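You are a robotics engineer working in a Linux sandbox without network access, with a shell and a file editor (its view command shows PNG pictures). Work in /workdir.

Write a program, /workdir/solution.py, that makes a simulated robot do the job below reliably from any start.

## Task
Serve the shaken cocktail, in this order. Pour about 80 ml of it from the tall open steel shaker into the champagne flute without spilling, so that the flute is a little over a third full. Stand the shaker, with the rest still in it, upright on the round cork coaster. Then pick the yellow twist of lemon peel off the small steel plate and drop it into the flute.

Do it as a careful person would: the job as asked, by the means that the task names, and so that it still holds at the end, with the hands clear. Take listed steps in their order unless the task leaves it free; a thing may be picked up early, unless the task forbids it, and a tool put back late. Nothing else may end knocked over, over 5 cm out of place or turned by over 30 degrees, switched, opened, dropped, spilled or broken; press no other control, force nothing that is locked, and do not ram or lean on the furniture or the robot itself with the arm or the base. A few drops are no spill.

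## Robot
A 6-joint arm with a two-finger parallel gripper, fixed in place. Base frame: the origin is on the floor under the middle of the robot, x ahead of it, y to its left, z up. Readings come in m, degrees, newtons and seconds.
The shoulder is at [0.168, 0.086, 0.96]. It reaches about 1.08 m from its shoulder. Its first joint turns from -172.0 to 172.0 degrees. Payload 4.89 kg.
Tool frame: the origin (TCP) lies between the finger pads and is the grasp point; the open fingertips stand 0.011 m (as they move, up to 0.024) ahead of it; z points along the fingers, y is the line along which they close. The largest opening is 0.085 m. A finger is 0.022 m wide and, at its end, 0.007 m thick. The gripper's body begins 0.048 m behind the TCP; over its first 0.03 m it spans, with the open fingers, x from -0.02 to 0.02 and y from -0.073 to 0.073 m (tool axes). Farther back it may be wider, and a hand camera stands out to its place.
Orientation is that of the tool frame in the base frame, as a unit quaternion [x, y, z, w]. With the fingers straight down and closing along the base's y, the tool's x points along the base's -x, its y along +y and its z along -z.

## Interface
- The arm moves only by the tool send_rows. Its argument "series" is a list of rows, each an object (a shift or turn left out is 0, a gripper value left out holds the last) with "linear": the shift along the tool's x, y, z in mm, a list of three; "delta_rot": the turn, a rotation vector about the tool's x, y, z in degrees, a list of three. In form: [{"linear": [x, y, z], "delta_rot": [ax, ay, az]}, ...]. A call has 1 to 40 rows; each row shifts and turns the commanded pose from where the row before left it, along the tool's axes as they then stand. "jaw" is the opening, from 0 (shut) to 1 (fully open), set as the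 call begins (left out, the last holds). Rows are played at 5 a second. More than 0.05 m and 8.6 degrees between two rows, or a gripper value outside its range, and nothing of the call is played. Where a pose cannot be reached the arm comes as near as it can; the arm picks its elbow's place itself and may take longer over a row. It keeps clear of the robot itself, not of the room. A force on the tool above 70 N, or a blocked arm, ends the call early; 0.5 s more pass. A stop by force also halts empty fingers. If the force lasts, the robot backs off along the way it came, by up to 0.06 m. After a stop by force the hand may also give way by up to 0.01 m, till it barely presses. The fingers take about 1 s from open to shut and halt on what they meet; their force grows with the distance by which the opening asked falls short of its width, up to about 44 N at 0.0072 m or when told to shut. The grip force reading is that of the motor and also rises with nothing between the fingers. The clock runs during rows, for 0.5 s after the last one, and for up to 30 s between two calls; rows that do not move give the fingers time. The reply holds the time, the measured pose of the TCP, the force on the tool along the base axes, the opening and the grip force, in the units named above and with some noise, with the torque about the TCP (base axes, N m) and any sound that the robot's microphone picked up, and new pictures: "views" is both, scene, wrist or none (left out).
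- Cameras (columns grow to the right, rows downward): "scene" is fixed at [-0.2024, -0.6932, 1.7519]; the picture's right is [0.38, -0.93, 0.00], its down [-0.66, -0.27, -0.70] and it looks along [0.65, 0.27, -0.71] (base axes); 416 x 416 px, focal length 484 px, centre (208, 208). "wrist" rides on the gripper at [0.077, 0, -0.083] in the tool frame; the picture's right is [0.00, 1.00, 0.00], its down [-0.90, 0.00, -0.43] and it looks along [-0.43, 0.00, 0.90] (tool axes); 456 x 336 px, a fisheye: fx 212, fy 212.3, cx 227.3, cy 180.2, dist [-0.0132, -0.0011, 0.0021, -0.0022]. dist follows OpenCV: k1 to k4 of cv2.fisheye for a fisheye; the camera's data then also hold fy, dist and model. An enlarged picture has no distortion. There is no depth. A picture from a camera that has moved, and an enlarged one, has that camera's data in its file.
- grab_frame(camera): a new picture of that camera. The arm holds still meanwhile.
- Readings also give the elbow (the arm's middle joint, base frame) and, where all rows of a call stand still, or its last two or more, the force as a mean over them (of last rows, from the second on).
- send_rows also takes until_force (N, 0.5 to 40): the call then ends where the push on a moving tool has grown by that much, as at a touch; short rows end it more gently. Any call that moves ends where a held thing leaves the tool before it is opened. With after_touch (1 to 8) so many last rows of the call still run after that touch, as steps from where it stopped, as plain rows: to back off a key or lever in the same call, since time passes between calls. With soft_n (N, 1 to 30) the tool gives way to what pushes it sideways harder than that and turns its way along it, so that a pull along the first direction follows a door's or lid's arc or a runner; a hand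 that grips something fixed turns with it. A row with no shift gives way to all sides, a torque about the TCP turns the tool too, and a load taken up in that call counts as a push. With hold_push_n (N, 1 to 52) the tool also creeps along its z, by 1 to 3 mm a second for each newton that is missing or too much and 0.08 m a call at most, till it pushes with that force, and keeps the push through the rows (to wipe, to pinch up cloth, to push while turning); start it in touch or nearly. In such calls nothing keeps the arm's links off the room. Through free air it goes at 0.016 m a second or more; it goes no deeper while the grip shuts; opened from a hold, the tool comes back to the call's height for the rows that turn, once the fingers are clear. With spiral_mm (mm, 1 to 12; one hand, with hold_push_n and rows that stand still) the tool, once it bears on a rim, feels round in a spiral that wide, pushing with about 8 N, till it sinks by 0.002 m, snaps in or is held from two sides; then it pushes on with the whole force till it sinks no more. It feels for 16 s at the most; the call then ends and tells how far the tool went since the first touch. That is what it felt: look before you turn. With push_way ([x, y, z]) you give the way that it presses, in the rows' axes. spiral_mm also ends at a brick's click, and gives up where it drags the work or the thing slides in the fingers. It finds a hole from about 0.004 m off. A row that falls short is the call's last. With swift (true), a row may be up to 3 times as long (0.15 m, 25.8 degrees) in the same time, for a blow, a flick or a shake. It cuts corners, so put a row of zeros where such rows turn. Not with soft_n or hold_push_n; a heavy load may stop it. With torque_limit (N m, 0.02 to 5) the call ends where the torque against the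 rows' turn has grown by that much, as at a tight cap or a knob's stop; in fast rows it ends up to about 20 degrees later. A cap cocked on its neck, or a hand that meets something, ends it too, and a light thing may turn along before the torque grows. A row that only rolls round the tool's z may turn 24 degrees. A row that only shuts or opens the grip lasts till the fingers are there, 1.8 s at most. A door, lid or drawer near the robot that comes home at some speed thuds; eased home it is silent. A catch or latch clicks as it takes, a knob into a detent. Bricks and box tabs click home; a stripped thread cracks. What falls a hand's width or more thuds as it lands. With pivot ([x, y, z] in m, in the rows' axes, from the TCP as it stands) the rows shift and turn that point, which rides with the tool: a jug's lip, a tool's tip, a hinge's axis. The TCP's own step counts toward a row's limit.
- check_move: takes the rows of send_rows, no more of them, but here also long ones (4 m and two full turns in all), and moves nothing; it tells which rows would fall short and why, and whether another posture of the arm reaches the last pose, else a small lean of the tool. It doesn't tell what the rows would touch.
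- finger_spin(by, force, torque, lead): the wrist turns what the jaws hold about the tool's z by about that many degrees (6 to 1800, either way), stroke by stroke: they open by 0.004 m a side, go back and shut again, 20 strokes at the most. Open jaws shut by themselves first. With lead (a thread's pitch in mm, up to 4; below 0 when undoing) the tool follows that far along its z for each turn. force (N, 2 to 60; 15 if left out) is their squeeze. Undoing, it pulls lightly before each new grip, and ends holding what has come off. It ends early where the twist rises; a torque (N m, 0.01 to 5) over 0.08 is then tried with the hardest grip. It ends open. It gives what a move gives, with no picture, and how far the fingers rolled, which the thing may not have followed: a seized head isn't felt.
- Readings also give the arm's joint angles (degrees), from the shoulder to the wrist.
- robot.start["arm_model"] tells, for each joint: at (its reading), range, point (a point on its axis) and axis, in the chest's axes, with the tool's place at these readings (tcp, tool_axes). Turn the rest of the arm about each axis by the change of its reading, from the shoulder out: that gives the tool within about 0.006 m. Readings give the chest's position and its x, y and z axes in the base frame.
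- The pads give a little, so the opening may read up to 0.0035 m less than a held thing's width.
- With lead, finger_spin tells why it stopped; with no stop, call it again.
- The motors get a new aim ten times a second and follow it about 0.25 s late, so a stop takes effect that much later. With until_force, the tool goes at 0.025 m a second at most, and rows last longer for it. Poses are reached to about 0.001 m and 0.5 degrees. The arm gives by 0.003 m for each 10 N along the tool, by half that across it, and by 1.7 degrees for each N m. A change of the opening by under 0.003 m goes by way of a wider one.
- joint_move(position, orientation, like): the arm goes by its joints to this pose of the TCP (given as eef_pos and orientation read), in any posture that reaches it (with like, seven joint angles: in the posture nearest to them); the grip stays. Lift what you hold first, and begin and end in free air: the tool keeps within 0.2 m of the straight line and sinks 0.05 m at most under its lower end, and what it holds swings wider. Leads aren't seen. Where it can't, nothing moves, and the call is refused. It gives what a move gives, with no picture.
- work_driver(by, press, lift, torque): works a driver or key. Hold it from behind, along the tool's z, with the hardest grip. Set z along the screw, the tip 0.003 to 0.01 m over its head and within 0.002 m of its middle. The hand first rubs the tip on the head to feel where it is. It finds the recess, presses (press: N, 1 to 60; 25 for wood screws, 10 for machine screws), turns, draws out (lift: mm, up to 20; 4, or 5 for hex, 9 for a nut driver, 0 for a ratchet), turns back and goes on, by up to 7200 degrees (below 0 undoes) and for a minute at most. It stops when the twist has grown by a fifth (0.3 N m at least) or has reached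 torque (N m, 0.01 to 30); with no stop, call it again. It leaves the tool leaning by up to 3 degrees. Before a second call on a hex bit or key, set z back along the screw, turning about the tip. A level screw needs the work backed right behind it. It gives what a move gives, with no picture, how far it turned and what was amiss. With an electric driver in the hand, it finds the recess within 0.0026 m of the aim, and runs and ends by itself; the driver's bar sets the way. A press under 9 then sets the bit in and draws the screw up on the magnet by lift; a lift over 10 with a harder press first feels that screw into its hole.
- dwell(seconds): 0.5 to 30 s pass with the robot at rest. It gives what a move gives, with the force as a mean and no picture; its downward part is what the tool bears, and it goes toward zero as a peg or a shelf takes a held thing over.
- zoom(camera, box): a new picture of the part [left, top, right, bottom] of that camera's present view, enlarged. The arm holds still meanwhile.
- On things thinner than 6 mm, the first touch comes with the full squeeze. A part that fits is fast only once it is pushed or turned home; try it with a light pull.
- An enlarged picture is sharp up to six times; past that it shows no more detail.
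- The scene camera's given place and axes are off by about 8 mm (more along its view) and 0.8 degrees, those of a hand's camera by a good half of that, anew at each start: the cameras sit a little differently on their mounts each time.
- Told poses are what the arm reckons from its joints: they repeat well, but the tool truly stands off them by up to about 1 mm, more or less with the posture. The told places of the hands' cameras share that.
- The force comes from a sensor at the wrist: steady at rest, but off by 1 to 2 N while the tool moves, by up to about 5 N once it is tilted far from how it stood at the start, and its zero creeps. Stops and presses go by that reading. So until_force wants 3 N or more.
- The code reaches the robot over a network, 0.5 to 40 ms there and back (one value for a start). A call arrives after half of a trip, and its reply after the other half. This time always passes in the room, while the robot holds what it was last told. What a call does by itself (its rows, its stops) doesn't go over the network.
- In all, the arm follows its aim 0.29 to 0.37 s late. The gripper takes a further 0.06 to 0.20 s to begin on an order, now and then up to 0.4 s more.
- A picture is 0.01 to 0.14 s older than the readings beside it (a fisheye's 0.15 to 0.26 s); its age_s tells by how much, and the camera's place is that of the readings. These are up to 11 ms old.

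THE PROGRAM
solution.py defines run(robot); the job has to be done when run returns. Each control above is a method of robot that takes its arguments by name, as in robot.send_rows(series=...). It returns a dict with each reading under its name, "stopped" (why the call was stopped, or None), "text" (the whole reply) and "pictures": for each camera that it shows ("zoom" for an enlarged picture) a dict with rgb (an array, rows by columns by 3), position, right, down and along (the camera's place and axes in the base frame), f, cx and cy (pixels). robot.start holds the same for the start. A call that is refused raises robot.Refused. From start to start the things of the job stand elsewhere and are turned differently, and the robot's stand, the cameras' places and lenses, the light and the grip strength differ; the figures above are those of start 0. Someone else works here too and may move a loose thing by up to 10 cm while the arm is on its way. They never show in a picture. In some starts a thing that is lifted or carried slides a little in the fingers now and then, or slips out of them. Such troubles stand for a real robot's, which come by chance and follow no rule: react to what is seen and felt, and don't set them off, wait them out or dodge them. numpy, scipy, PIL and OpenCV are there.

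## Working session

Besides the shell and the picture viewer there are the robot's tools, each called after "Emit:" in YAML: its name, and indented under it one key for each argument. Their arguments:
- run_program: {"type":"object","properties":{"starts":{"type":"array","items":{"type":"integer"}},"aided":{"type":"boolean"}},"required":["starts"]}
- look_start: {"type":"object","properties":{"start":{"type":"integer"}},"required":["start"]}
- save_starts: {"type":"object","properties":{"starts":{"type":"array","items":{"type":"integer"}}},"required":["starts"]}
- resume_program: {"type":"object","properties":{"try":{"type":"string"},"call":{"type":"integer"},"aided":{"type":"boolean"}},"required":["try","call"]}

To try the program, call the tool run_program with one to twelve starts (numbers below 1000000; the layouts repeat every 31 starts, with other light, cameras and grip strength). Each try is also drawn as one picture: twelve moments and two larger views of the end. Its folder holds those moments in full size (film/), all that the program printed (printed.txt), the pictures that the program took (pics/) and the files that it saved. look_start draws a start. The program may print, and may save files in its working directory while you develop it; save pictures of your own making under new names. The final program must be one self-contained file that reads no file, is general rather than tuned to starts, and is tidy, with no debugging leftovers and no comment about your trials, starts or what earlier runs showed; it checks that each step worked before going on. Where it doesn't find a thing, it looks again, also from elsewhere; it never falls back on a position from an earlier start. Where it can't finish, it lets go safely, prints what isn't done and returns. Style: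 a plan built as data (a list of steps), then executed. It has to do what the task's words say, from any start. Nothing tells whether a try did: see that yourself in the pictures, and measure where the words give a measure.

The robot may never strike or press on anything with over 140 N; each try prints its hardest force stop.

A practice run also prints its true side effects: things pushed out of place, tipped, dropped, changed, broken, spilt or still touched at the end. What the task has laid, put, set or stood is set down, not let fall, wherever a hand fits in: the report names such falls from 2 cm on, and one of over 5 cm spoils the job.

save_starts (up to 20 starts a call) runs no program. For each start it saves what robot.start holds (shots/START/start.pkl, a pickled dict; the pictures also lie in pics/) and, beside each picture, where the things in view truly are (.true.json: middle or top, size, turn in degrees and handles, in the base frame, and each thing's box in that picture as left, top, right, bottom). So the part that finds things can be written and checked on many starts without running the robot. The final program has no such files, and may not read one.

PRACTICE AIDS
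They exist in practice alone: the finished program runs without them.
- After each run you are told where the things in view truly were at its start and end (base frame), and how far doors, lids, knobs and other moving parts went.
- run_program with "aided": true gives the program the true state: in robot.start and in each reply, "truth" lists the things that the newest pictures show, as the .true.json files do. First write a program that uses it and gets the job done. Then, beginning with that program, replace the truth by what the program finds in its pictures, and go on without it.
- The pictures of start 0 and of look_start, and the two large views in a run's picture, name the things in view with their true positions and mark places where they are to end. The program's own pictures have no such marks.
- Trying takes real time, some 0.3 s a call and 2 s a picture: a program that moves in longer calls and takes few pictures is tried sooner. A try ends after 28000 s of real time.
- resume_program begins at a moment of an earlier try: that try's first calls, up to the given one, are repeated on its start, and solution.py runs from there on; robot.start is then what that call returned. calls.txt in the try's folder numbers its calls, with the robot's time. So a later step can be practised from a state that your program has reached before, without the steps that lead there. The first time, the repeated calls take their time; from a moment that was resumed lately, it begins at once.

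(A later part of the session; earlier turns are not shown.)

```bash
cd /workdir; cat src/10_geometry.py src/20_arm.py src/30_hand.py
```

```text
"""Serve a shaken cocktail: pour it into the flute, stand the shaker on the coaster, add the twist.

Lengths are in metres and angles in degrees. A pose of the hand is an array
(x, y, z, heading, pitch, roll): the fingers point along the heading, `pitch` below the
horizontal, with the camera on their upper side.
"""
import itertools
from contextlib import contextmanager, suppress
from dataclasses import dataclass, replace
from functools import partial

import cv2
import numpy as np
from scipy import ndimage, optimize
from scipy.spatial.transform import Rotation

UP = np.array([0.0, 0.0, 1.0])


class Setback(Exception):
    """A step did not work out; it may be tried again."""


# ---------------------------------------------------------------- geometry

def dot(a, b):
    return (a * b).sum(-1)


def unit(v):
    return v / np.linalg.norm(v, axis=-1, keepdims=True)


def level_way(heading):
    """The horizontal unit vector of a heading."""
    a = np.radians(heading)
    return np.stack([np.cos(a), np.sin(a), np.zeros_like(a)], -1)


def wrap(angle):
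    return (angle + 180.0) % 360.0 - 180.0


LEVEL_HAND = np.array([[0.0, 0.0, 1.0], [0.0, -1.0, 0.0], [1.0, 0.0, 0.0]])


def axes_of(pose):
    """The tool's axes (as columns) for one pose or an array of them."""
    pose = np.asarray(pose, float)
    turn = Rotation.from_euler("ZXY", pose.reshape(-1, 6)[:, [3, 5, 4]], degrees=True)
    return (turn.as_matrix() @ LEVEL_HAND).reshape(pose.shape[:-1] + (3, 3))


def pose_of(position, axes):
    heading, roll, pitch = Rotation.from_matrix(axes @ LEVEL_HAND).as_euler("ZXY", degrees=True)
    return np.array([*position, heading, pitch, roll])


def pose_placing(point, target, heading, pitch, roll=0.0):
    """The pose that brings a point given in the tool's frame to a target in the room."""
    heading, pitch, roll = np.broadcast_arrays(heading, pitch, roll)
    pose = np.stack([0 * heading] * 3 + [heading, pitch, roll], -1).astype(float)
    pose[..., :3] = target - np.einsum("...ij,...j->...i", axes_of(pose), point)
    return pose


def shifted(pose, shift):
    moved = np.array(pose, float)
    moved[..., :3] += shift
    return moved


def raised(pose, height):
    return shifted(pose, np.multiply.outer(height, UP))


def between(corners, count):
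    """Poses along the straight legs between corner poses, `count` to a leg."""
    corners = np.asarray(corners, float)
    t = np.arange(count)[:, None] / count
    legs = corners[..., :-1, None, :] + t * np.diff(corners, axis=-2)[..., None, :]
    return np.concatenate([legs.reshape(corners.shape[:-2] + (-1, 6)), corners[..., -1:, :]], -2)


# ---------------------------------------------------------------- the arm's shape

UPPER_ARM, FOREARM, SIDE_OFFSET, WRIST_OFFSET, HAND_LENGTH = 0.425, 0.392, 0.134, 0.1, 0.242
JOINT_RANGE = np.array([[-165, 165], [-90, 107], [18, 158], [-60, 267], [18, 146], [-170, 170]])
LINK_BALLS = (6, 3, 10, 4, 4, 6)                  # upper arm, elbow, forearm and the three links of the wrist
LINK_RADII = np.repeat([0.056, 0.062, 0.044, 0.045, 0.045, 0.043], LINK_BALLS)
LINK_BERTH = np.repeat([0.025, 0.035, 0.015, 0.015, 0.01, 0.0], LINK_BALLS)       # kept from things in addition
HAND_BALLS = np.array(
    [[0.080, 0, -0.097, 0.024], [0.055, 0, -0.115, 0.015]]
    + [[0, side * y, z, radius] for side in (-1, 1) for y, z, radius in
       [(0.052, -0.065, 0.023), (0.055, -0.040, 0.019), (0.052, -0.018, 0.015), (0.047, 0.002, 0.013)]]
    + [[0, 0, 0.008, 0.015]])
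NO_LOAD = np.zeros((0, 4))
NEAR_BASE, FAR_FROM_BASE = 0.30, 0.47
CLUTTER = ((0.12, 0.16, 0.27, 0.36), (-0.06, 0.11, 0.14, 0.34))           # height allowed for, by distance from known places
MAST = [(-0.145, -0.172, 0.037, -1.0), (-0.116, -0.205, 0.12, 0.52)]      # x, y, radius, lower end; from the base


def wrist_offset(swing, pointing):
    """The arm's outward and leftward directions, and the direction of the link across its wrist."""
    out, left = level_way(swing), level_way(swing + 90)
    return out, left, unit(dot(pointing, out)[..., None] * UP - pointing[..., 2:] * out)


def stance_of(base, pose):
    """Poses as (swing of the arm, reach and height of the forearm's end, heading off the arm, pitch, roll)."""
    pointing = axes_of(pose)[..., 2]
    wrist = pose[..., :3] - HAND_LENGTH * pointing - base
    span = np.maximum(np.hypot(wrist[..., 0], wrist[..., 1]), SIDE_OFFSET)
    swing = np.degrees(np.arctan2(wrist[..., 1], wrist[..., 0]) - np.arcsin(SIDE_OFFSET / span))
    out, _, offset = wrist_offset(swing, pointing)
    knuckle = wrist - WRIST_OFFSET * offset
    return np.stack([swing, dot(knuckle, out), knuckle[..., 2], (pose[..., 3] - swing) % 360,
                     pose[..., 4], pose[..., 5]], -1)


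def pose_from(base, stance):
    pose = stance.copy()
    pose[..., 3] += stance[..., 0]
    pointing = axes_of(pose)[..., 2]
    out, left, offset = wrist_offset(stance[..., 0], pointing)
    pose[..., :3] = (base + stance[..., 1:2] * out + stance[..., 2:3] * UP + SIDE_OFFSET * left
                     + WRIST_OFFSET * offset + HAND_LENGTH * pointing)
    return pose


def posture(base, pose):
    """Joint angles for poses, elbow up, and the centres of the balls that cover the arm's links."""
    axes = axes_of(pose)
    x, z = axes[..., 0], axes[..., 2]
    swing, far, high = np.moveaxis(stance_of(base, pose)[..., :3], -1, 0)
    out, left, offset = wrist_offset(swing, z)
    wrist = pose[..., :3] - HAND_LENGTH * z - base
    lean = np.arctan2(offset[..., 2], dot(offset, out))
    bend = np.arccos(np.clip((far ** 2 + high ** 2 - UPPER_ARM ** 2 - FOREARM ** 2) / (2 * UPPER_ARM * FOREARM), -1, 1))
    lift = np.arctan2(far, high) - np.arctan2(FOREARM * np.sin(bend), UPPER_ARM + FOREARM * np.cos(bend))
    joints = np.degrees(np.stack([
        np.radians(swing), lift, bend, lean + lift + bend, np.arccos(np.clip(dot(z, left), -1, 1)),
        np.arctan2(dot(x, np.cross(offset, z)), -dot(x, offset))], -1))
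    elbow = UPPER_ARM * (np.sin(lift)[..., None] * out + np.cos(lift)[..., None] * UP)
    knuckle = far[..., None] * out + high[..., None] * UP
    links = [(0.4 * elbow + 0.138 * left, elbow + 0.138 * left), (elbow + 0.165 * left, elbow + 0.015 * left),
             (elbow + 0.007 * left, knuckle + 0.007 * left), (knuckle - 0.015 * left, knuckle + 0.127 * left),
             (wrist - 0.115 * offset, wrist), (wrist - 0.02 * z, wrist + 0.15 * z)]
    centres = [a + t * (b - a) for (a, b), count in zip(links, LINK_BALLS) for t in np.linspace(0, 1, count)]
    return joints, base + np.stack(centres, -2)


def cylinder_gap(x, y, beyond_end, radius):
    return np.hypot(np.maximum(np.hypot(x, y) - radius, 0), np.maximum(beyond_end, 0))


@dataclass
class Room:
    """What the arm keeps clear of: the counter, upright cylinders (x, y, radius, top) and what may stand round about."""
    base: np.ndarray
    surface: float
    cylinders: list
    known_places: list
    lowest: float = 0.0                           # over the surface, anywhere

    def margins(self, poses, load=NO_LOAD):
        """For each pose: the gap to the room, and the slack to the robot's own limits and body."""
        poses = np.asarray(poses, float)
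        joints, centres = posture(self.base, poses)
        balls = np.vstack([HAND_BALLS, load])
        hand = poses[..., None, :3] + balls[:, :3] @ np.swapaxes(axes_of(poses), -1, -2)
        own = np.linalg.norm(hand[..., :, None, :] - centres[..., None, 2:19:2, :], axis=-1)
        own = (own - balls[:, 3, None] - LINK_RADII[2:19:2]).min((-1, -2)) - 0.003
        centres, radii = np.concatenate([centres, hand], -2), np.concatenate([LINK_RADII, balls[:, 3]])
        local = centres - self.base
        travel_left = np.minimum(joints - JOINT_RANGE[:, 0], JOINT_RANGE[:, 1] - joints).min(-1)
        slack = np.minimum(own, 0.002 * travel_left)
        slack[..., 1:][np.abs(np.diff(joints, axis=-2)).max(-1) > 90] = -1.0
        x, y, z = np.moveaxis(centres, -1, 0)
        reach = np.hypot(local[..., 0], local[..., 1])
        floor = np.where(reach > NEAR_BASE, self.lowest, -1.0)
        if self.known_places:
            away = np.min([np.hypot(x - place[0], y - place[1]) for place in self.known_places], 0)
            floor = np.maximum(floor, np.where(reach > FAR_FROM_BASE, np.interp(away + radii / 2, *CLUTTER), -1.0))
        gap = z - self.surface - floor
        for cx, cy, radius, top in self.cylinders:
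            gap = np.minimum(gap, cylinder_gap(x - cx, y - cy, z - top, radius))
        gap[..., :len(LINK_BERTH)] -= LINK_BERTH
        for cx, cy, radius, end in MAST:
            gap = np.minimum(gap, cylinder_gap(local[..., 0] - cx, local[..., 1] - cy, end - local[..., 2], radius))
        return (gap - radii).min(-1), slack

    def clearance(self, paths, load=NO_LOAD):
        """The smallest gap along each path of poses; -1 where the arm cannot follow it."""
        gap, slack = self.margins(paths, load)
        return np.where(slack > 0, gap, -1.0).min(-1)

    def route(self, start, goal, load, random):
        """The poses of a short way with room to spare from start to goal, or None."""
        count = 100
        end_gaps, end_slacks = self.margins([[start], [goal]], load)
        best, lowest = None, np.inf
        for spread in (0.0, 0.5, 1.0, 1.0, 1.5, 1.5):
            corners = np.tile(np.array([start, start, start, goal, goal], float), (count, 1, 1))
            ceiling = max(start[2], goal[2]) + random.uniform(-0.05, 0.2, count)
            for i in (1, 3):
                corners[:, i, 2] = np.maximum(corners[:, i, 2], ceiling * (random.random(count) < 0.7))
                corners[:, i, :3] += spread * random.normal(0, 0.02, (count, 3))
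            stances = stance_of(self.base, corners)
            stances[:, 1, 0] += spread * random.normal(0, 12, count) * (random.random(count) < 0.3)
            stances[:, 2] = (stances[:, 1] + stances[:, 3]) / 2
            stances[:, 2, :4] += spread * random.normal(0, [8, 0.07, 0.06, 20], (count, 4))
            if not len(load):
                stances[:, 2, 4] += (90 - stances[:, 2, 4]) * random.uniform(0, 1.5 * min(spread, 1), count)
            stances[:, 1:4, 1] = np.minimum(stances[:, 1:4, 1], np.sqrt(np.maximum(0.8 ** 2 - stances[:, 1:4, 2] ** 2, 0)))
            poses = pose_from(self.base, between(stances, 14))
            gaps, slacks = self.margins(poses, load)
            steps = np.linalg.norm(np.diff(poses, axis=1, prepend=poses[:, :1]) * [1, 1, 1, 0.003, 0.003, 0.003], axis=-1)
            gone = np.cumsum(steps, axis=1)
            eased = 0.1 * np.maximum(np.stack([gone, gone[:, -1:] - gone], -1) - 0.05, 0) - 0.003
            fine = ((gaps >= np.minimum((end_gaps[:, 0] + eased).min(-1), 0.015))
                    & (slacks >= np.minimum((end_slacks[:, 0] + eased).min(-1), 0.0))).all(1)
            cost = np.where(fine, (steps * (1 + 60 * np.exp(-gaps / 0.015))).sum(1), np.inf)
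            if cost.min() < lowest:
                best, lowest, gap = poses[cost.argmin()], cost.min(), gaps[cost.argmin()].min()
            if best is not None and gap > min(0.04, end_gaps.min() - 0.005):
                break
        return best


# ---------------------------------------------------------------- moving the hand

FULL_OPENING = 0.085
ROWS_PER_CALL = 40


class Hand:
    """Sends moves to the robot and keeps the commanded pose and the latest readings."""

    def __init__(self, robot):
        self.robot = robot
        self.reading = robot.start
        self.aim = self.measured()
        self.at_rest = True
        self.trail = []                           # where its moves began
        self.random = np.random.default_rng(0)

    def measured(self):
        return pose_of(self.reading["eef_pos"], Rotation.from_quat(self.reading["orientation"]).as_matrix())

    def rows_through(self, poses):
        poses = np.vstack([self.aim, poses])
        axes = axes_of(poses)
        shifts = np.einsum("nji,nj->ni", axes[:-1], np.diff(poses[:, :3], axis=0)) * 1000
        turns = Rotation.from_matrix(np.swapaxes(axes[:-1], 1, 2) @ axes[1:]).as_rotvec(degrees=True)
        return [{"linear": s.tolist(), "delta_rot": t.tolist()} for s, t in zip(shifts, turns)]

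    def play(self, poses, **options):
        """Goes through the poses, one to a row; gives the reason if the robot stopped early."""
        for first in range(0, len(poses), ROWS_PER_CALL):
            part = poses[first:first + ROWS_PER_CALL]
            self.reading = self.robot.send_rows(series=self.rows_through(part), **options)
            self.aim, self.at_rest = np.array(part[-1]), False
            if self.reading["stopped"]:
                self.aim = self.measured()
                return self.reading["stopped"]
        return None

    def wait(self, seconds=0.8):
        self.reading, self.at_rest = self.robot.dwell(seconds=seconds), True

    def move(self, *corners, speed=0.2, turn_rate=35.0):
        """Goes smoothly along straight legs through the corner poses."""
        self.trail.append(self.aim)
        corners = np.vstack([self.aim, *corners])
        corners[:, 3] = np.unwrap(corners[:, 3], period=360)
        legs = np.diff(corners, axis=0)
        seconds = np.maximum(np.linalg.norm(legs[:, :3], axis=1) / speed, np.linalg.norm(legs[:, 3:], axis=1) / turn_rate)
        clock = np.concatenate([[0], np.cumsum(seconds + 1e-6)])
        count = int(np.ceil(5 * clock[-1])) + 3
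        pace = np.minimum(np.minimum(np.arange(1, count + 1), np.arange(count, 0, -1)), 4)
        times = np.cumsum(pace) / pace.sum() * clock[-1]
        poses = np.column_stack([np.interp(times, clock, column) for column in corners.T])
        stopped = self.play(np.vstack([poses, poses[-1]]))
        if stopped:
            raise Setback(stopped)
        if np.linalg.norm(self.measured()[:3] - self.aim[:3]) > 0.01:
            self.aim = self.measured()
            raise Setback("the arm fell short of its pose")

    @contextmanager
    def retreating_on_setback(self):
        """Brings the hand back the way it came if what follows goes wrong."""
        self.trail = [self.aim]
        try:
            yield
        except Setback:
            self.move(self.trail[::-1], speed=0.08)
            raise

    def can_follow(self, poses):
        """Asks the robot whether it reaches all of a way."""
        kept = np.unique(np.linspace(0, len(poses) - 1, ROWS_PER_CALL).round().astype(int))
        return "fall short" not in self.robot.check_move(series=self.rows_through(poses[kept]))["text"]

    def find_way(self, room, goal, load=NO_LOAD, then=()):
        """A free way to the goal from which the arm can also go on through the poses `then`, or None."""
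        for _ in range(2):
            way = room.route(self.aim, goal, load, self.random)
            if way is None or self.can_follow(np.vstack([way[1:], *then])):
                return way
        return None

    def travel(self, room, goals, load=NO_LOAD, **pace):
        """Goes to the first of the goals that has a free way."""
        for goal in goals[:12]:
            way = self.find_way(room, goal, load)
            if way is not None:
                return self.move(way[1:], **pace)
        raise Setback("no free way for the arm")

    def set_opening(self, width, rows=6):
        self.play([self.aim] * rows, jaw=float(np.clip(width / FULL_OPENING, 0, 1)))
        return self.reading["opening"]
```

```bash
cd /workdir; cat src/40_view.py src/57_drink.py src/60_grip.py
```

```text
# ---------------------------------------------------------------- pictures

def line_map(rgb):
    """For each pixel, how clearly a sharp line runs through it, as a vector at twice the angle of its normal.

    A third channel is one wherever the picture tells anything.
    """
    tone = np.sqrt(rgb.astype(np.float32) + 4)
    tone = cv2.GaussianBlur(tone, (0, 0), 0.7) - cv2.GaussianBlur(tone, (0, 0), 3.0)
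    across, down = cv2.Sobel(tone, cv2.CV_32F, 1, 0), cv2.Sobel(tone, cv2.CV_32F, 0, 1)
    moments = np.dstack([dot(across, across) - dot(down, down), 2 * dot(across, down), dot(across, across) + dot(down, down)])
    moments = cv2.GaussianBlur(moments, (0, 0), 0.8)
    energy = moments[..., 2]
    usual = 0.5 * energy + cv2.GaussianBlur(energy, (0, 0), 3.0) + 3 * np.median(energy) + 1e-6
    lines = np.dstack([moments[..., 0] / usual, moments[..., 1] / usual, np.ones_like(usual)])
    return np.pad(lines[2:-2, 2:-2], ((2, 2), (2, 2), (0, 0)))


@dataclass
class View:
    """A picture with its camera: place, axes (right, down, along as columns) and lens."""
    rgb: np.ndarray
    lines: np.ndarray
    position: np.ndarray
    axes: np.ndarray
    focal: np.ndarray
    centre: np.ndarray
    fisheye: np.ndarray = None
    tool: np.ndarray = None                       # the pose of the hand, if that carries the camera
    error: np.ndarray = 0.0                       # of the mount, as far as it is allowed for

    @classmethod
    def of(cls, picture):
        axes = Rotation.from_matrix(np.column_stack([picture[k] for k in ("right", "down", "along")])).as_matrix()
        return cls(picture["rgb"], line_map(picture["rgb"]), np.array(picture["position"], float), axes,
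                   np.array([picture["f"], picture.get("fy", picture["f"])]), np.array([picture["cx"], picture["cy"]]) - 0.5,
                   picture["dist"] if picture.get("model") == "fisheye" else None)

    @property
    def size(self):
        return np.array(self.rgb.shape[1::-1])

    def project(self, points):
        """Pixel (column, row) of points; those behind the camera land far outside the picture."""
        local = (points - self.position) @ self.axes
        flat = local[..., :2] / np.maximum(local[..., 2:], 1e-4)
        if self.fisheye is not None:
            slope = np.linalg.norm(flat, axis=-1, keepdims=True) + 1e-9
            angle = np.arctan(slope)
            flat = flat / slope * angle * np.polyval([*self.fisheye[::-1], 1.0], angle ** 2)
        return flat * self.focal + self.centre

    def inside(self, pixels, margin=2):
        return ((pixels > margin) & (pixels < self.size - 1 - margin)).all(-1)

    def on_plane(self, pixels, height):
        """Where the rays through pixels of an undistorted picture meet a level plane."""
        flat = (pixels - self.centre) / self.focal
        rays = np.concatenate([flat, np.ones_like(flat[..., :1])], -1) @ self.axes.T
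        return self.position + rays * (height - self.position[2]) / np.minimum(rays[..., 2:], -1e-3)

    def from_hand(self):
        """The same view in the frame of the tool that carries the camera."""
        axes = axes_of(self.tool)
        return replace(self, position=(self.position - self.tool[:3]) @ axes, axes=axes.T @ self.axes, tool=None)

    def corrected(self, error):
        """The view with an error of the mount allowed for: a shift and a turn in the frame that carries the camera."""
        frame = np.eye(3) if self.tool is None else axes_of(self.tool)
        shift, turn = (error - self.error).reshape(2, 3) @ frame.T
        return replace(self, position=self.position + shift, axes=Rotation.from_rotvec(turn).as_matrix() @ self.axes, error=error)


def sample(image, pixels):
    """Bilinear values of an image at an array of pixels."""
    flat = pixels.reshape(-1, 2).astype(np.float32)
    padded = np.pad(flat, ((0, -len(flat) % 512), (0, 0))).reshape(-1, 512, 2)
    values = cv2.remap(image, padded, None, cv2.INTER_LINEAR)
    return values.reshape((-1,) + image.shape[2:])[:len(flat)].reshape(pixels.shape[:-1] + image.shape[2:])


AHEAD = np.array([[228.0, 130.0]])                      # where in the hand camera's picture to look
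ASIDE = np.array([[85.0, 85.0], [370.0, 85.0]])         # the same with the shaker in the way


class Camera:
    """The scene camera or the hand camera, with what is known about the error of its mount."""

    def __init__(self, hand, name):
        self.hand, self.name = hand, name
        self.rides = name == "wrist"
        self.mount = View.of(hand.robot.start["pictures"][name])
        self.error = np.zeros(6)
        if self.rides:
            self.mount = replace(self.mount, tool=hand.aim).from_hand()

    def at(self, pose):
        """The camera as it would stand at a pose of the hand."""
        view, axes = self.mount, axes_of(pose)
        if self.rides:
            view = replace(view, position=pose[:3] + axes @ view.position, axes=axes @ view.axes, tool=pose)
        return view.corrected(self.error)

    def take(self, control, **arguments):
        if self.rides and not self.hand.at_rest:
            self.hand.wait()
        view = View.of(next(iter(control(camera=self.name, **arguments)["pictures"].values())))
        return replace(self.at(self.hand.measured()), rgb=view.rgb, lines=view.lines, focal=view.focal,
                       centre=view.centre, fisheye=view.fisheye)

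    def frame(self):
        return self.take(self.hand.robot.grab_frame)

    def enlarge(self, pixel, half):
        """An enlarged square part of the picture, round a pixel."""
        half = np.clip(half, self.mount.size.max() / 12, self.mount.size.min() / 2)
        column, row = np.clip(pixel, half, self.mount.size - half)
        box = [float(edge) for edge in (column - half, row - half, column + half, row + half)]
        return self.take(self.hand.robot.zoom, box=box)

    def panorama(self, pixel, half):
        """The same in four quarters, for twice the detail."""
        middle = np.clip(pixel, half, self.mount.size - half)
        return [self.enlarge(middle + half / 2 * np.array(way), half / 2) for way in itertools.product((-1, 1), repeat=2)]

    def box_round(self, point, radius):
        """Middle and half width of the part of the picture that shows a ball."""
        whole = self.at(self.hand.aim)
        return whole.project(point), whole.focal[0] * np.arctan2(radius, np.linalg.norm(point - whole.position))

    def close_up(self, point, radius):
        return self.enlarge(*self.box_round(point, radius))

    def poses_facing(self, point, heading, pitch, distance, pixels):
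        """Poses from which a point shows at one of these pixels, those nearest to the wish first."""
        grid = np.meshgrid(np.arange(-180, 180, 10), [-16, -8, 0, 8, 16], [0.85, 1.0, 1.15, 1.3, 1.5], range(len(pixels)))
        turn, tip, scale, which = (values.ravel() for values in grid)
        flat = (pixels - self.mount.centre) / self.mount.focal
        angle = np.linalg.norm(flat, axis=1, keepdims=True)
        sights = np.hstack([flat / angle * np.sin(angle), np.cos(angle)]) @ self.mount.axes.T
        poses = pose_placing(self.mount.position + distance * scale[:, None] * sights[which], point, heading + turn, pitch + tip)
        return poses[np.argsort((turn / 40) ** 2 + (tip / 10) ** 2 + (np.log(scale) / 0.2) ** 2)]


# ---------------------------------------------------------------- the drink and the twist in pictures

MOUTH_HEIGHT, MOUTH_EDGES = 0.1435, (0.0200, 0.0214)        # the flute's rim: inner and outer radius
FLUTE_INSIDE = np.array([[13, 14, 20, 28, 40, 50, 60, 90, 143], [0, 19, 23, 24.7, 25.3, 25.3, 25, 22.7, 20]]) / 1000
MENISCUS = 0.00075                                          # by which the drink looks wider than it is
TWIST_LENGTH, TWIST_WIDTH, TWIST_HEIGHT = 0.035, 0.025, 0.009


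def find_mouth(view, foot, reach):
    """The flute's foot point as told by the two edges of its rim, or None; where it is expected, a faint rim will do."""
    centre = foot + MOUTH_HEIGHT * UP
    for aside, above, step, count in [(reach, 0.002, 0.0004, 45), (0.0006, 0.002, 0.0002, 90), (0.0002, 0.0004, 0.00005, 180)]:
        centres = around(centre, (aside, aside, above), (step, step, 4 * step))
        score = np.mean([ring_match(view, centres, radius, count) for radius in MOUTH_EDGES], 0)
        centre = centres[score.argmax()]
    seen = centre - MOUTH_HEIGHT * UP
    return seen if score.max() > (0.18 if np.linalg.norm((seen - foot)[:2]) < 0.005 else 0.25) else None


def drink_in_flute(view, foot):
    """The millilitres in the flute, from the outline of the drink's pale yellow surface."""
    _, green, blue = np.moveaxis(np.log(cv2.GaussianBlur(view.rgb.astype(np.float32), (0, 0), 0.8) + 20), -1, 0)
    tone = 3 * green - 2 * blue
    levels = np.arange(FLUTE_INSIDE[0, 0], 0.1, 0.00025)
    radii = np.interp(levels, *FLUTE_INSIDE)
    centres, ways = foot + levels[:, None, None] * UP, level_way(np.arange(0.0, 360.0, 3.0))
    within, without = (view.project(centres + (radii[:, None, None] + MENISCUS + side * 0.0003) * ways) for side in (-1, 1))
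    shown = view.inside(within) & view.inside(without)
    contrast = (shown * np.clip(sample(tone, within) - sample(tone, without), -0.3, 1.0)).sum(1) / np.maximum(shown.sum(1), 60)
    contrast = ndimage.gaussian_filter1d(contrast, 3)
    level = contrast.argmax()
    surface = view.project(centres[level] + 0.6 * radii[level] * ways)
    yellow = view.inside(surface) & (sample(green, surface) > 4.7) & (sample(green - blue, surface) > 0.12)
    if contrast[level] < 0.3 and yellow.sum() <= 0.3 * view.inside(surface).sum():
        return 0.0
    return 250 * np.pi * (radii[:level] ** 2).sum()


def peel_points(view, centre, reach, step=0.0005):
    """Yields the points of each patch of the peel's colour on the level plane round a centre."""
    points = grid(centre, square(reach, step))
    red, green, blue = np.moveaxis(sample(view.rgb.astype(np.float32), view.project(points)), -1, 0)
    strength = (red - blue) * ((green > 0.55 * red) & (green < 0.94 * red) & (blue < 0.62 * red))
    peel = strength > np.maximum(0.6 * ndimage.maximum_filter(strength, int(0.06 / step)), 55)
    patches, _ = ndimage.label(ndimage.maximum_filter(peel, int(0.006 / step)))
    for number, box in enumerate(ndimage.find_objects(patches), 1):
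        patch = points[box][peel[box] & (patches[box] == number)]
        if len(patch) * step ** 2 > 40e-6:
            yield patch


def find_twist(view, centre, reach):
    """The middle and the heading of the long axis of the nearest hollow oval of the twist's size and colour, or None."""
    for patch in sorted(peel_points(view, centre, reach), key=lambda patch: np.linalg.norm(patch.mean(0) - centre)):
        hull = cv2.moments(cv2.convexHull((1000 * patch[:, :2]).astype(np.float32)))
        area = max(hull["m00"], 1.0)
        spreads, ways = np.linalg.eigh(np.array([[hull["mu20"], hull["mu11"]], [hull["mu11"], hull["mu02"]]]) / area)
        width, length = 0.004 * np.sqrt(np.abs(spreads))
        middle = np.array([hull["m10"] / area / 1000, hull["m01"] / area / 1000, centre[2]])
        hollow = np.mean(np.linalg.norm(patch - middle, axis=1) < 0.006) < 0.06
        if hollow and abs(length - TWIST_LENGTH) < 0.008 and abs(width - TWIST_WIDTH) < 0.007:
            return middle, np.degrees(np.arctan2(ways[1, 1], ways[0, 1]))
    return None


# ---------------------------------------------------------------- the shaker in the hand

BEAD_RADIUS, BEAD_THICKNESS, BEAD_HEIGHT = 0.0458, 0.0024, 0.1748       # of the shaker's rolled rim
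SHAKER_BORE, SHAKER_TAPER = 0.0302, 0.059                               # its inner radius at the foot, and how that grows
DRINK_LEVEL, LEVEL_PER_ML = 0.040, 0.0003                               # in the shaker
SIDEWAYS = np.array([0.0, 1.0, 0.0])


def axis_in_hand(upright):
    """The way that is up in the tool's frame when the hand has this pitch."""
    return level_way(upright)[..., [0, 2, 1]] * [1, 1, -1]


def bead_match(view, grips, count):
    """How well a view in the tool's frame shows both edges of the shaker's rim, for rows (rim's middle, upright)."""
    angle = np.linspace(0, 2 * np.pi, count, endpoint=False)[:, None]
    ahead = axis_in_hand(grips[:, 3:] - 90)
    ring = grips[:, None, :3] + BEAD_RADIUS * (np.cos(angle) * ahead + np.sin(angle) * SIDEWAYS)
    tangents = np.cos(angle) * SIDEWAYS - np.sin(angle) * ahead
    across = BEAD_THICKNESS / 2 * unit(np.cross(tangents, ring - view.position))
    return np.mean([line_match([view], ring + side * across, tangents) for side in (-1, 1)], 0)


@dataclass
class Grip:
    """How the shaker sits in the hand: its rim's middle in the tool's frame, and the pitch that holds it upright."""
    rim: np.ndarray
    upright: float

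    def lip(self, spin):
        """The point of the rim that lies so far to the right of straight ahead."""
        angle = np.radians(spin)[..., None]
        return self.rim + BEAD_RADIUS * (np.cos(angle) * axis_in_hand(self.upright - 90) + np.sin(angle) * SIDEWAYS)

    def at_height(self, height):
        return self.rim + (height - BEAD_HEIGHT) * axis_in_hand(self.upright)

    @property
    def loose(self):
        """Whether the shaker has swung far round in the fingers, or slid out toward their tips."""
        return self.upright > 46 or self.rim @ axis_in_hand(self.upright - 90) > 0.018

    @property
    def load(self):
        return np.array([[*self.at_height(h), r] for h, r in [(0.02, 0.04), (0.065, 0.04), (0.11, 0.043), (0.16, 0.05)]])

    def drink_centre(self, view, poured):
        """The middle of the drink's surface in the tool's frame, if the shaker is about upright and that shows."""
        if abs(view.tool[4] - self.upright) > 22:
            return None
        expected = [self.upright, DRINK_LEVEL - LEVEL_PER_ML * poured, 0]
        upright, height, aside = around(expected, (15, 0.003, 0.002), (0.25, 0.0015, 0.001)).T
        centres = self.rim + (height - BEAD_HEIGHT)[:, None] * axis_in_hand(upright) + aside[:, None] * SIDEWAYS
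        score = ring_match(view, view.tool[:3] + centres @ axes_of(view.tool).T, SHAKER_BORE + SHAKER_TAPER * height, 36)
        return centres[score.argmax()] if score.max() > 0.25 else None

    def seen_in(self, view, poured):
        """The grip that a picture of the hand camera shows, sought round this one, and its match.

        Seen from straight above the rim tells little of the lean, so the drink deep inside is used too.
        """
        def merit(grips, scores):
            if drink is None:
                return scores - 0.003 * np.abs(grips[:, 3] - self.upright)
            lean = np.degrees(np.arctan2(drink[2] - grips[:, 2], grips[:, 0] - drink[0]))
            return scores - ((grips[:, 3] - lean) / 10) ** 2

        local = view.from_hand()
        grips = around([self.rim[0], 0, self.rim[2], self.upright + 3], (0.018, 0, 0.018, 15), (0.0008, 1, 0.0008, 2.5))
        scores = bead_match(local, grips, 36)
        drink = Grip(grips[scores.argmax(), :3], grips[scores.argmax(), 3]).drink_centre(view, poured)
        for kept, reaches, steps, count in [(12, (0.0006, 0.0006, 0.0006, 1.5), (0.0003, 0.0006, 0.0003, 0.5), 72),
                                            (6, (0.0002, 0.0003, 0.0002, 0.5), (0.0001, 0.0003, 0.0001, 0.25), 120)]:
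            grips = around(grips[np.argsort(-merit(grips, scores))[:kept]], reaches, steps)
            scores = bead_match(local, grips, count)
        best = merit(grips, scores).argmax()
        return Grip(grips[best, :3], grips[best, 3]), scores[best]
```

```bash
cd /workdir; cat src/50_shapes.py src/55_chart.py
```

```text
# ---------------------------------------------------------------- round things in pictures

@dataclass(frozen=True)
class Shape:
    """An upright round thing by the lines that it shows, each given by (radius, height) in millimetres."""
    name: str
    radius: float
    height: float
    rims: tuple                                   # whole rings
    wall: tuple = ()                              # its outline; of the first point's ring the near side shows
    clear: float = 0.3                            # the match from which on it counts as seen

    @property
    def middle(self):
        return self.height / 2 * UP

    @property
    def cylinders(self):
        """Radius and top of a few cylinders that together hold the thing."""
        corners = [(r / 1000 + 0.001, h / 1000) for r, h in self.rims + self.wall]
        return [(r, h + 0.005) for r, h in corners if not any(a > r - 0.001 and b > h for a, b in corners)]

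    def outline(self, foot, eye, count):
        """Points and tangents of the lines that the thing shows to an eye, and which of them are seen."""
        toward = eye - foot
        span = np.hypot(toward[..., 0], toward[..., 1])[..., None]
        facing = np.arctan2(toward[..., 1], toward[..., 0])[..., None]
        parts = []
        for r, h in np.array(self.rims) / 1000:
            angle = 0 * facing + np.linspace(0, 2 * np.pi, count, endpoint=False)
            parts.append((r, h, angle, np.ones(angle.shape, bool), None))
        if self.wall:
            wall = np.array(self.wall) / 1000
            length = np.concatenate([[0], np.cumsum(np.linalg.norm(np.diff(wall, axis=0), axis=1))])
            marks = np.linspace(0, length[-1], count // 2 + 1)
            r, h = (np.interp(marks, length, column) for column in wall.T)
            r, h, slope = (r[1:] + r[:-1]) / 2, (h[1:] + h[:-1]) / 2, np.diff(r) / np.diff(h)
            cosine = (r + slope * (toward[..., 2:] - h)) / (span + 1e-6)
            for side in (-1, 1):
                parts.append((r, h, facing + side * np.arccos(np.clip(cosine, -1, 1)), np.abs(cosine) < 1, slope))
            angle = facing + np.linspace(-1.1, 1.1, count // 3)
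            parts.append((*wall[0], angle, np.broadcast_to(cosine[..., :1] < 0.8, angle.shape), None))
        points, tangents = [], []
        for r, h, angle, _, slope in parts:
            cos, sin, zero = np.cos(angle), np.sin(angle), np.zeros_like(angle)
            points.append(foot[..., None, :] + np.stack([r * cos, r * sin, zero + h], -1))
            tangents.append(np.stack([-sin, cos, zero], -1) if slope is None else
                            unit(np.cross(np.stack([cos, sin, zero - slope], -1), points[-1] - eye)))
        return np.concatenate(points, -2), np.concatenate(tangents, -2), np.concatenate([p[3] for p in parts], -1)


SHAKER = Shape("shaker", 0.047, 0.176, ((46.6, 175), (42, 170)), ((33.5, 3), (32, 25), (38.7, 140)), 0.32)
FLUTE = Shape("flute", 0.027, 0.143, ((20.8, 142.5),), ((23.5, 14), (26, 28), (26.5, 50), (24, 90), (21, 142)), 0.24)
COASTER = Shape("coaster", 0.05, 0.006, ((50.2, 3),), clear=0.5)
PLATE = Shape("plate", 0.062, 0.012, ((61, 10.5), (45.5, 2)), clear=0.42)
BOTTLE = Shape("bottle", 0.046, 0.232, ((17.5, 227),), ((45.5, 12), (45.5, 156), (34, 178)), 0.3)
JIGGER = Shape("jigger", 0.026, 0.076, ((26.2, 76),), ((24, 0), (9, 33), (26, 76)), 0.35)


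def line_samples(view, points, tangents):
    """Pixels of points on lines, and what the line map holds where such a line runs."""
    pixels = view.project(points)
    way = unit(view.project(points + 0.001 * tangents) - pixels + 1e-9)
    return pixels, np.stack([way[..., 1] ** 2 - way[..., 0] ** 2, -2 * way[..., 0] * way[..., 1]], -1)


def line_match(look, points, tangents):
    """How well the views of a look show each set of lines, up to about 1."""
    found = shown = 0
    for view in look:
        pixels, expected = line_samples(view, points, tangents)
        lines = sample(view.lines, pixels)
        found, shown = found + dot(lines[..., :2], expected).mean(-1), shown + lines[..., 2].mean(-1)
    return found / np.maximum(shown, 0.7)


def ring_match(view, centres, radii, count):
    """How well a view shows level rings round each of the centres."""
    angles = np.linspace(0, 360, count, endpoint=False)
    return line_match([view], centres[:, None] + np.reshape(radii, (-1, 1, 1)) * level_way(angles), level_way(angles + 90))


def square(reach, step):
    """Evenly spaced offsets from -reach to reach."""
    return np.linspace(-reach, reach, 2 * int(np.ceil(reach / step)) + 1)


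def grid(centre, marks):
    return centre + np.stack(np.meshgrid(marks, marks, [0.0], indexing="ij"), -1)[:, :, 0]


def around(points, reaches, steps):
    """The points of a box grid round each of the points."""
    offsets = np.array(list(itertools.product(*map(square, reaches, steps))))
    return (np.atleast_2d(points)[:, None] + offsets).reshape(-1, len(steps))


def match_map(look, shape, centre, marks, count=24):
    """How well the views of a look show the shape, up to about 1, for a square of foot points round a centre.

    The outline is worked out on a coarse grid and interpolated in between.
    """
    knots = square(marks[-1], 0.02)
    blend = np.maximum(1 - np.abs(marks[:, None] - knots) / (knots[1] - knots[0]), 0).astype(np.float32)
    found, shown = np.zeros((2, len(marks), len(marks)), np.float32)
    for view in look:
        points, tangents, seen = shape.outline(grid(centre, knots), view.position, count)
        pixels, expected = line_samples(view, points, tangents)
        in_view = ndimage.binary_dilation(view.inside(pixels, -30).any(-1))
        if not in_view.any():
            continue
        rows, columns = (slice(used[0], used[-1] + 1) for used in (np.flatnonzero(blend @ in_view.any(axis)) for axis in (1, 0)))
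        weight = (seen / np.maximum(seen.sum(-1, keepdims=True), 1))[..., None]
        fields = np.concatenate([pixels, expected * weight, weight], -1).transpose(2, 3, 0, 1)
        for field in np.ascontiguousarray(fields, np.float32):
            column, row, first, second, share = blend[rows] @ field @ blend[columns].T
            lines = cv2.remap(view.lines, column, row, cv2.INTER_LINEAR)
            found[rows, columns] += lines[..., 0] * first + lines[..., 1] * second
            shown[rows, columns] += lines[..., 2] * share
    return found / np.maximum(shown, 0.7)


def best_place(looks, shape, centre, reach, step=0.002, slack=0.0, votes=2, others=None, count=24):
    """The foot point near a centre that suits the looks best, and its mean match in the best `votes` of them.

    The looks may disagree by `slack`; places taken by other things are left out.
    """
    marks = square(reach, step)
    feet = grid(centre, marks)
    width = 2 * int(round(slack / step)) + 1
    maps = [ndimage.maximum_filter(match_map(look, shape, centre, marks, count), width) for look in looks]
    score = np.sort(maps, 0)[-votes:].mean(0)
    for other, foot in (others or {}).items():
        score[np.linalg.norm((feet - foot)[..., :2], axis=-1) < 0.75 * (shape.radius + other.radius)] = -1
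    top = score > score.max() - 1e-6
    return feet[top].mean(0), float(score.max())


def fit(look, shape, foot, reach):
    """The exact foot point of a thing that stands about here, and its match."""
    foot, _ = best_place([look], shape, foot, reach, 0.001)
    return best_place([look], shape, foot, 0.0015, 0.00015, count=60)


def find_fingertip(looks, side):
    """The end of an open finger's light upper face in the tool's frame: where it is, where it seems to be, and its match."""
    inner, outer, tip = side * 0.0441, side * 0.0492, np.array([0.011, side * 0.0466, 0.0084])
    lines = [([tip[0], y, z], [0, 0, 1]) for y in (inner, outer) for z in np.linspace(-0.015, 0.006, 12)]
    lines += [([tip[0], y, tip[2]], [0, 1, 0]) for y in np.linspace(inner, outer, 10)]
    points, tangents = np.array(lines).transpose(1, 0, 2)
    shift = np.zeros(3)
    for reach, step in [(0.02, 0.0003), (0.0004, 0.00005)]:
        shifts = shift + grid(0.0, square(reach, step)).reshape(-1, 3)[:, [2, 0, 1]]
        score = np.mean([line_match([view.from_hand() for view in look], shifts[:, None] + points, tangents) for look in looks], 0)
        shift = shifts[score.argmax()]
    return tip, tip + shift, score.max()


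# ---------------------------------------------------------------- where the things stand

BAR_HEIGHT = 0.92                                 # nominal; measured along with the cameras
UNCERTAINTY = np.array([0.004] * 3 + [0.006] * 3 + [0.01] * 3 + [0.014] * 3 + [0.0015])    # of both mounts and the counter
LANDMARKS = (PLATE, COASTER, JIGGER, SHAKER, BOTTLE)


class Chart:
    """The places of the things, and the errors of the cameras as found from seeing them from several sides."""

    def __init__(self, eye, scene):
        self.eye, self.scene = eye, scene
        self.surface = BAR_HEIGHT
        self.places = {}                          # shape: foot point

    def trued(self, look):
        return [view.corrected((self.scene if view.tool is None else self.eye).error) for view in look]

    def middle(self, otherwise):
        """The middle of the things that stand together."""
        feet = np.array(list(self.places.values()) or [otherwise])
        away = np.linalg.norm(feet - np.median(feet, 0), axis=1)
        return feet[away <= max(0.4, away.min())].mean(0)

    def search(self, shape, looks, centre, reach, **options):
        """Enters a thing where the looks show it best, if they show it clearly."""
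        others = {other: foot for other, foot in self.places.items() if other is not shape and {other, shape} != {SHAKER, COASTER}}
        foot, match = best_place([self.trued(look) for look in looks], shape, np.append(centre[:2], self.surface),
                                 reach, others=others, **options)
        if match > shape.clear:
            self.places[shape] = foot
        return match > shape.clear

    def sightings(self, looks, reach):
        """Yields (shape, view, pixel, point): the fingertips and the middles of the things' rims as each look shows them."""
        hand_looks = [look for look in looks if look[0].tool is not None]
        view = hand_looks[0][0]
        for side in (-1, 1):
            tip, seen, match = find_fingertip(hand_looks, side)
            if match > 0.5:
                yield None, view, view.from_hand().project(seen), view.tool[:3] + axes_of(view.tool) @ tip
        for look, (shape, foot) in itertools.product(looks, self.places.items()):
            seen, match = fit(look, shape, foot, reach * (3 if look[0].tool is None else 1))
            rim = shape.rims[0][1] / 1000 * UP
            if match > shape.clear:
                yield shape, look[0], look[0].project(seen + rim), foot + rim

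    def adjust(self, sightings):
        """Finds the errors of the cameras, the counter's height and the places with which the sightings agree."""
        def shifts_of(values):
            rise = BAR_HEIGHT + values[12] - self.surface
            return {shape: np.append(shift, rise) for shape, shift in zip(self.places, values[13:].reshape(-1, 2))}

        def misfit(values):
            rows, shifts = [values[:13] / UNCERTAINTY, values[13:] / 0.05], shifts_of(values)
            for shape, view, pixel, point in sightings:
                view = view.corrected(values[6:12] if view.tool is None else values[:6])
                spread = 0.0015 if shape is None else 0.003          # radians
                rows.append((view.project(point + shifts.get(shape, 0)) - pixel) / view.focal / spread)
            return np.concatenate(rows)

        guess = np.concatenate([self.eye.error, self.scene.error, [self.surface - BAR_HEIGHT], np.zeros(2 * len(self.places))])
        values = optimize.least_squares(misfit, guess, loss="soft_l1", x_scale=0.001).x
        self.places = {shape: self.places[shape] + shift for shape, shift in shifts_of(values).items()}
        self.eye.error, self.scene.error, self.surface = values[:6], values[6:12], BAR_HEIGHT + values[12]

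    def true_up(self, looks):
        for reach in (0.018, 0.005):
            self.adjust(list(self.sightings([self.trued(look) for look in looks], reach)))
```

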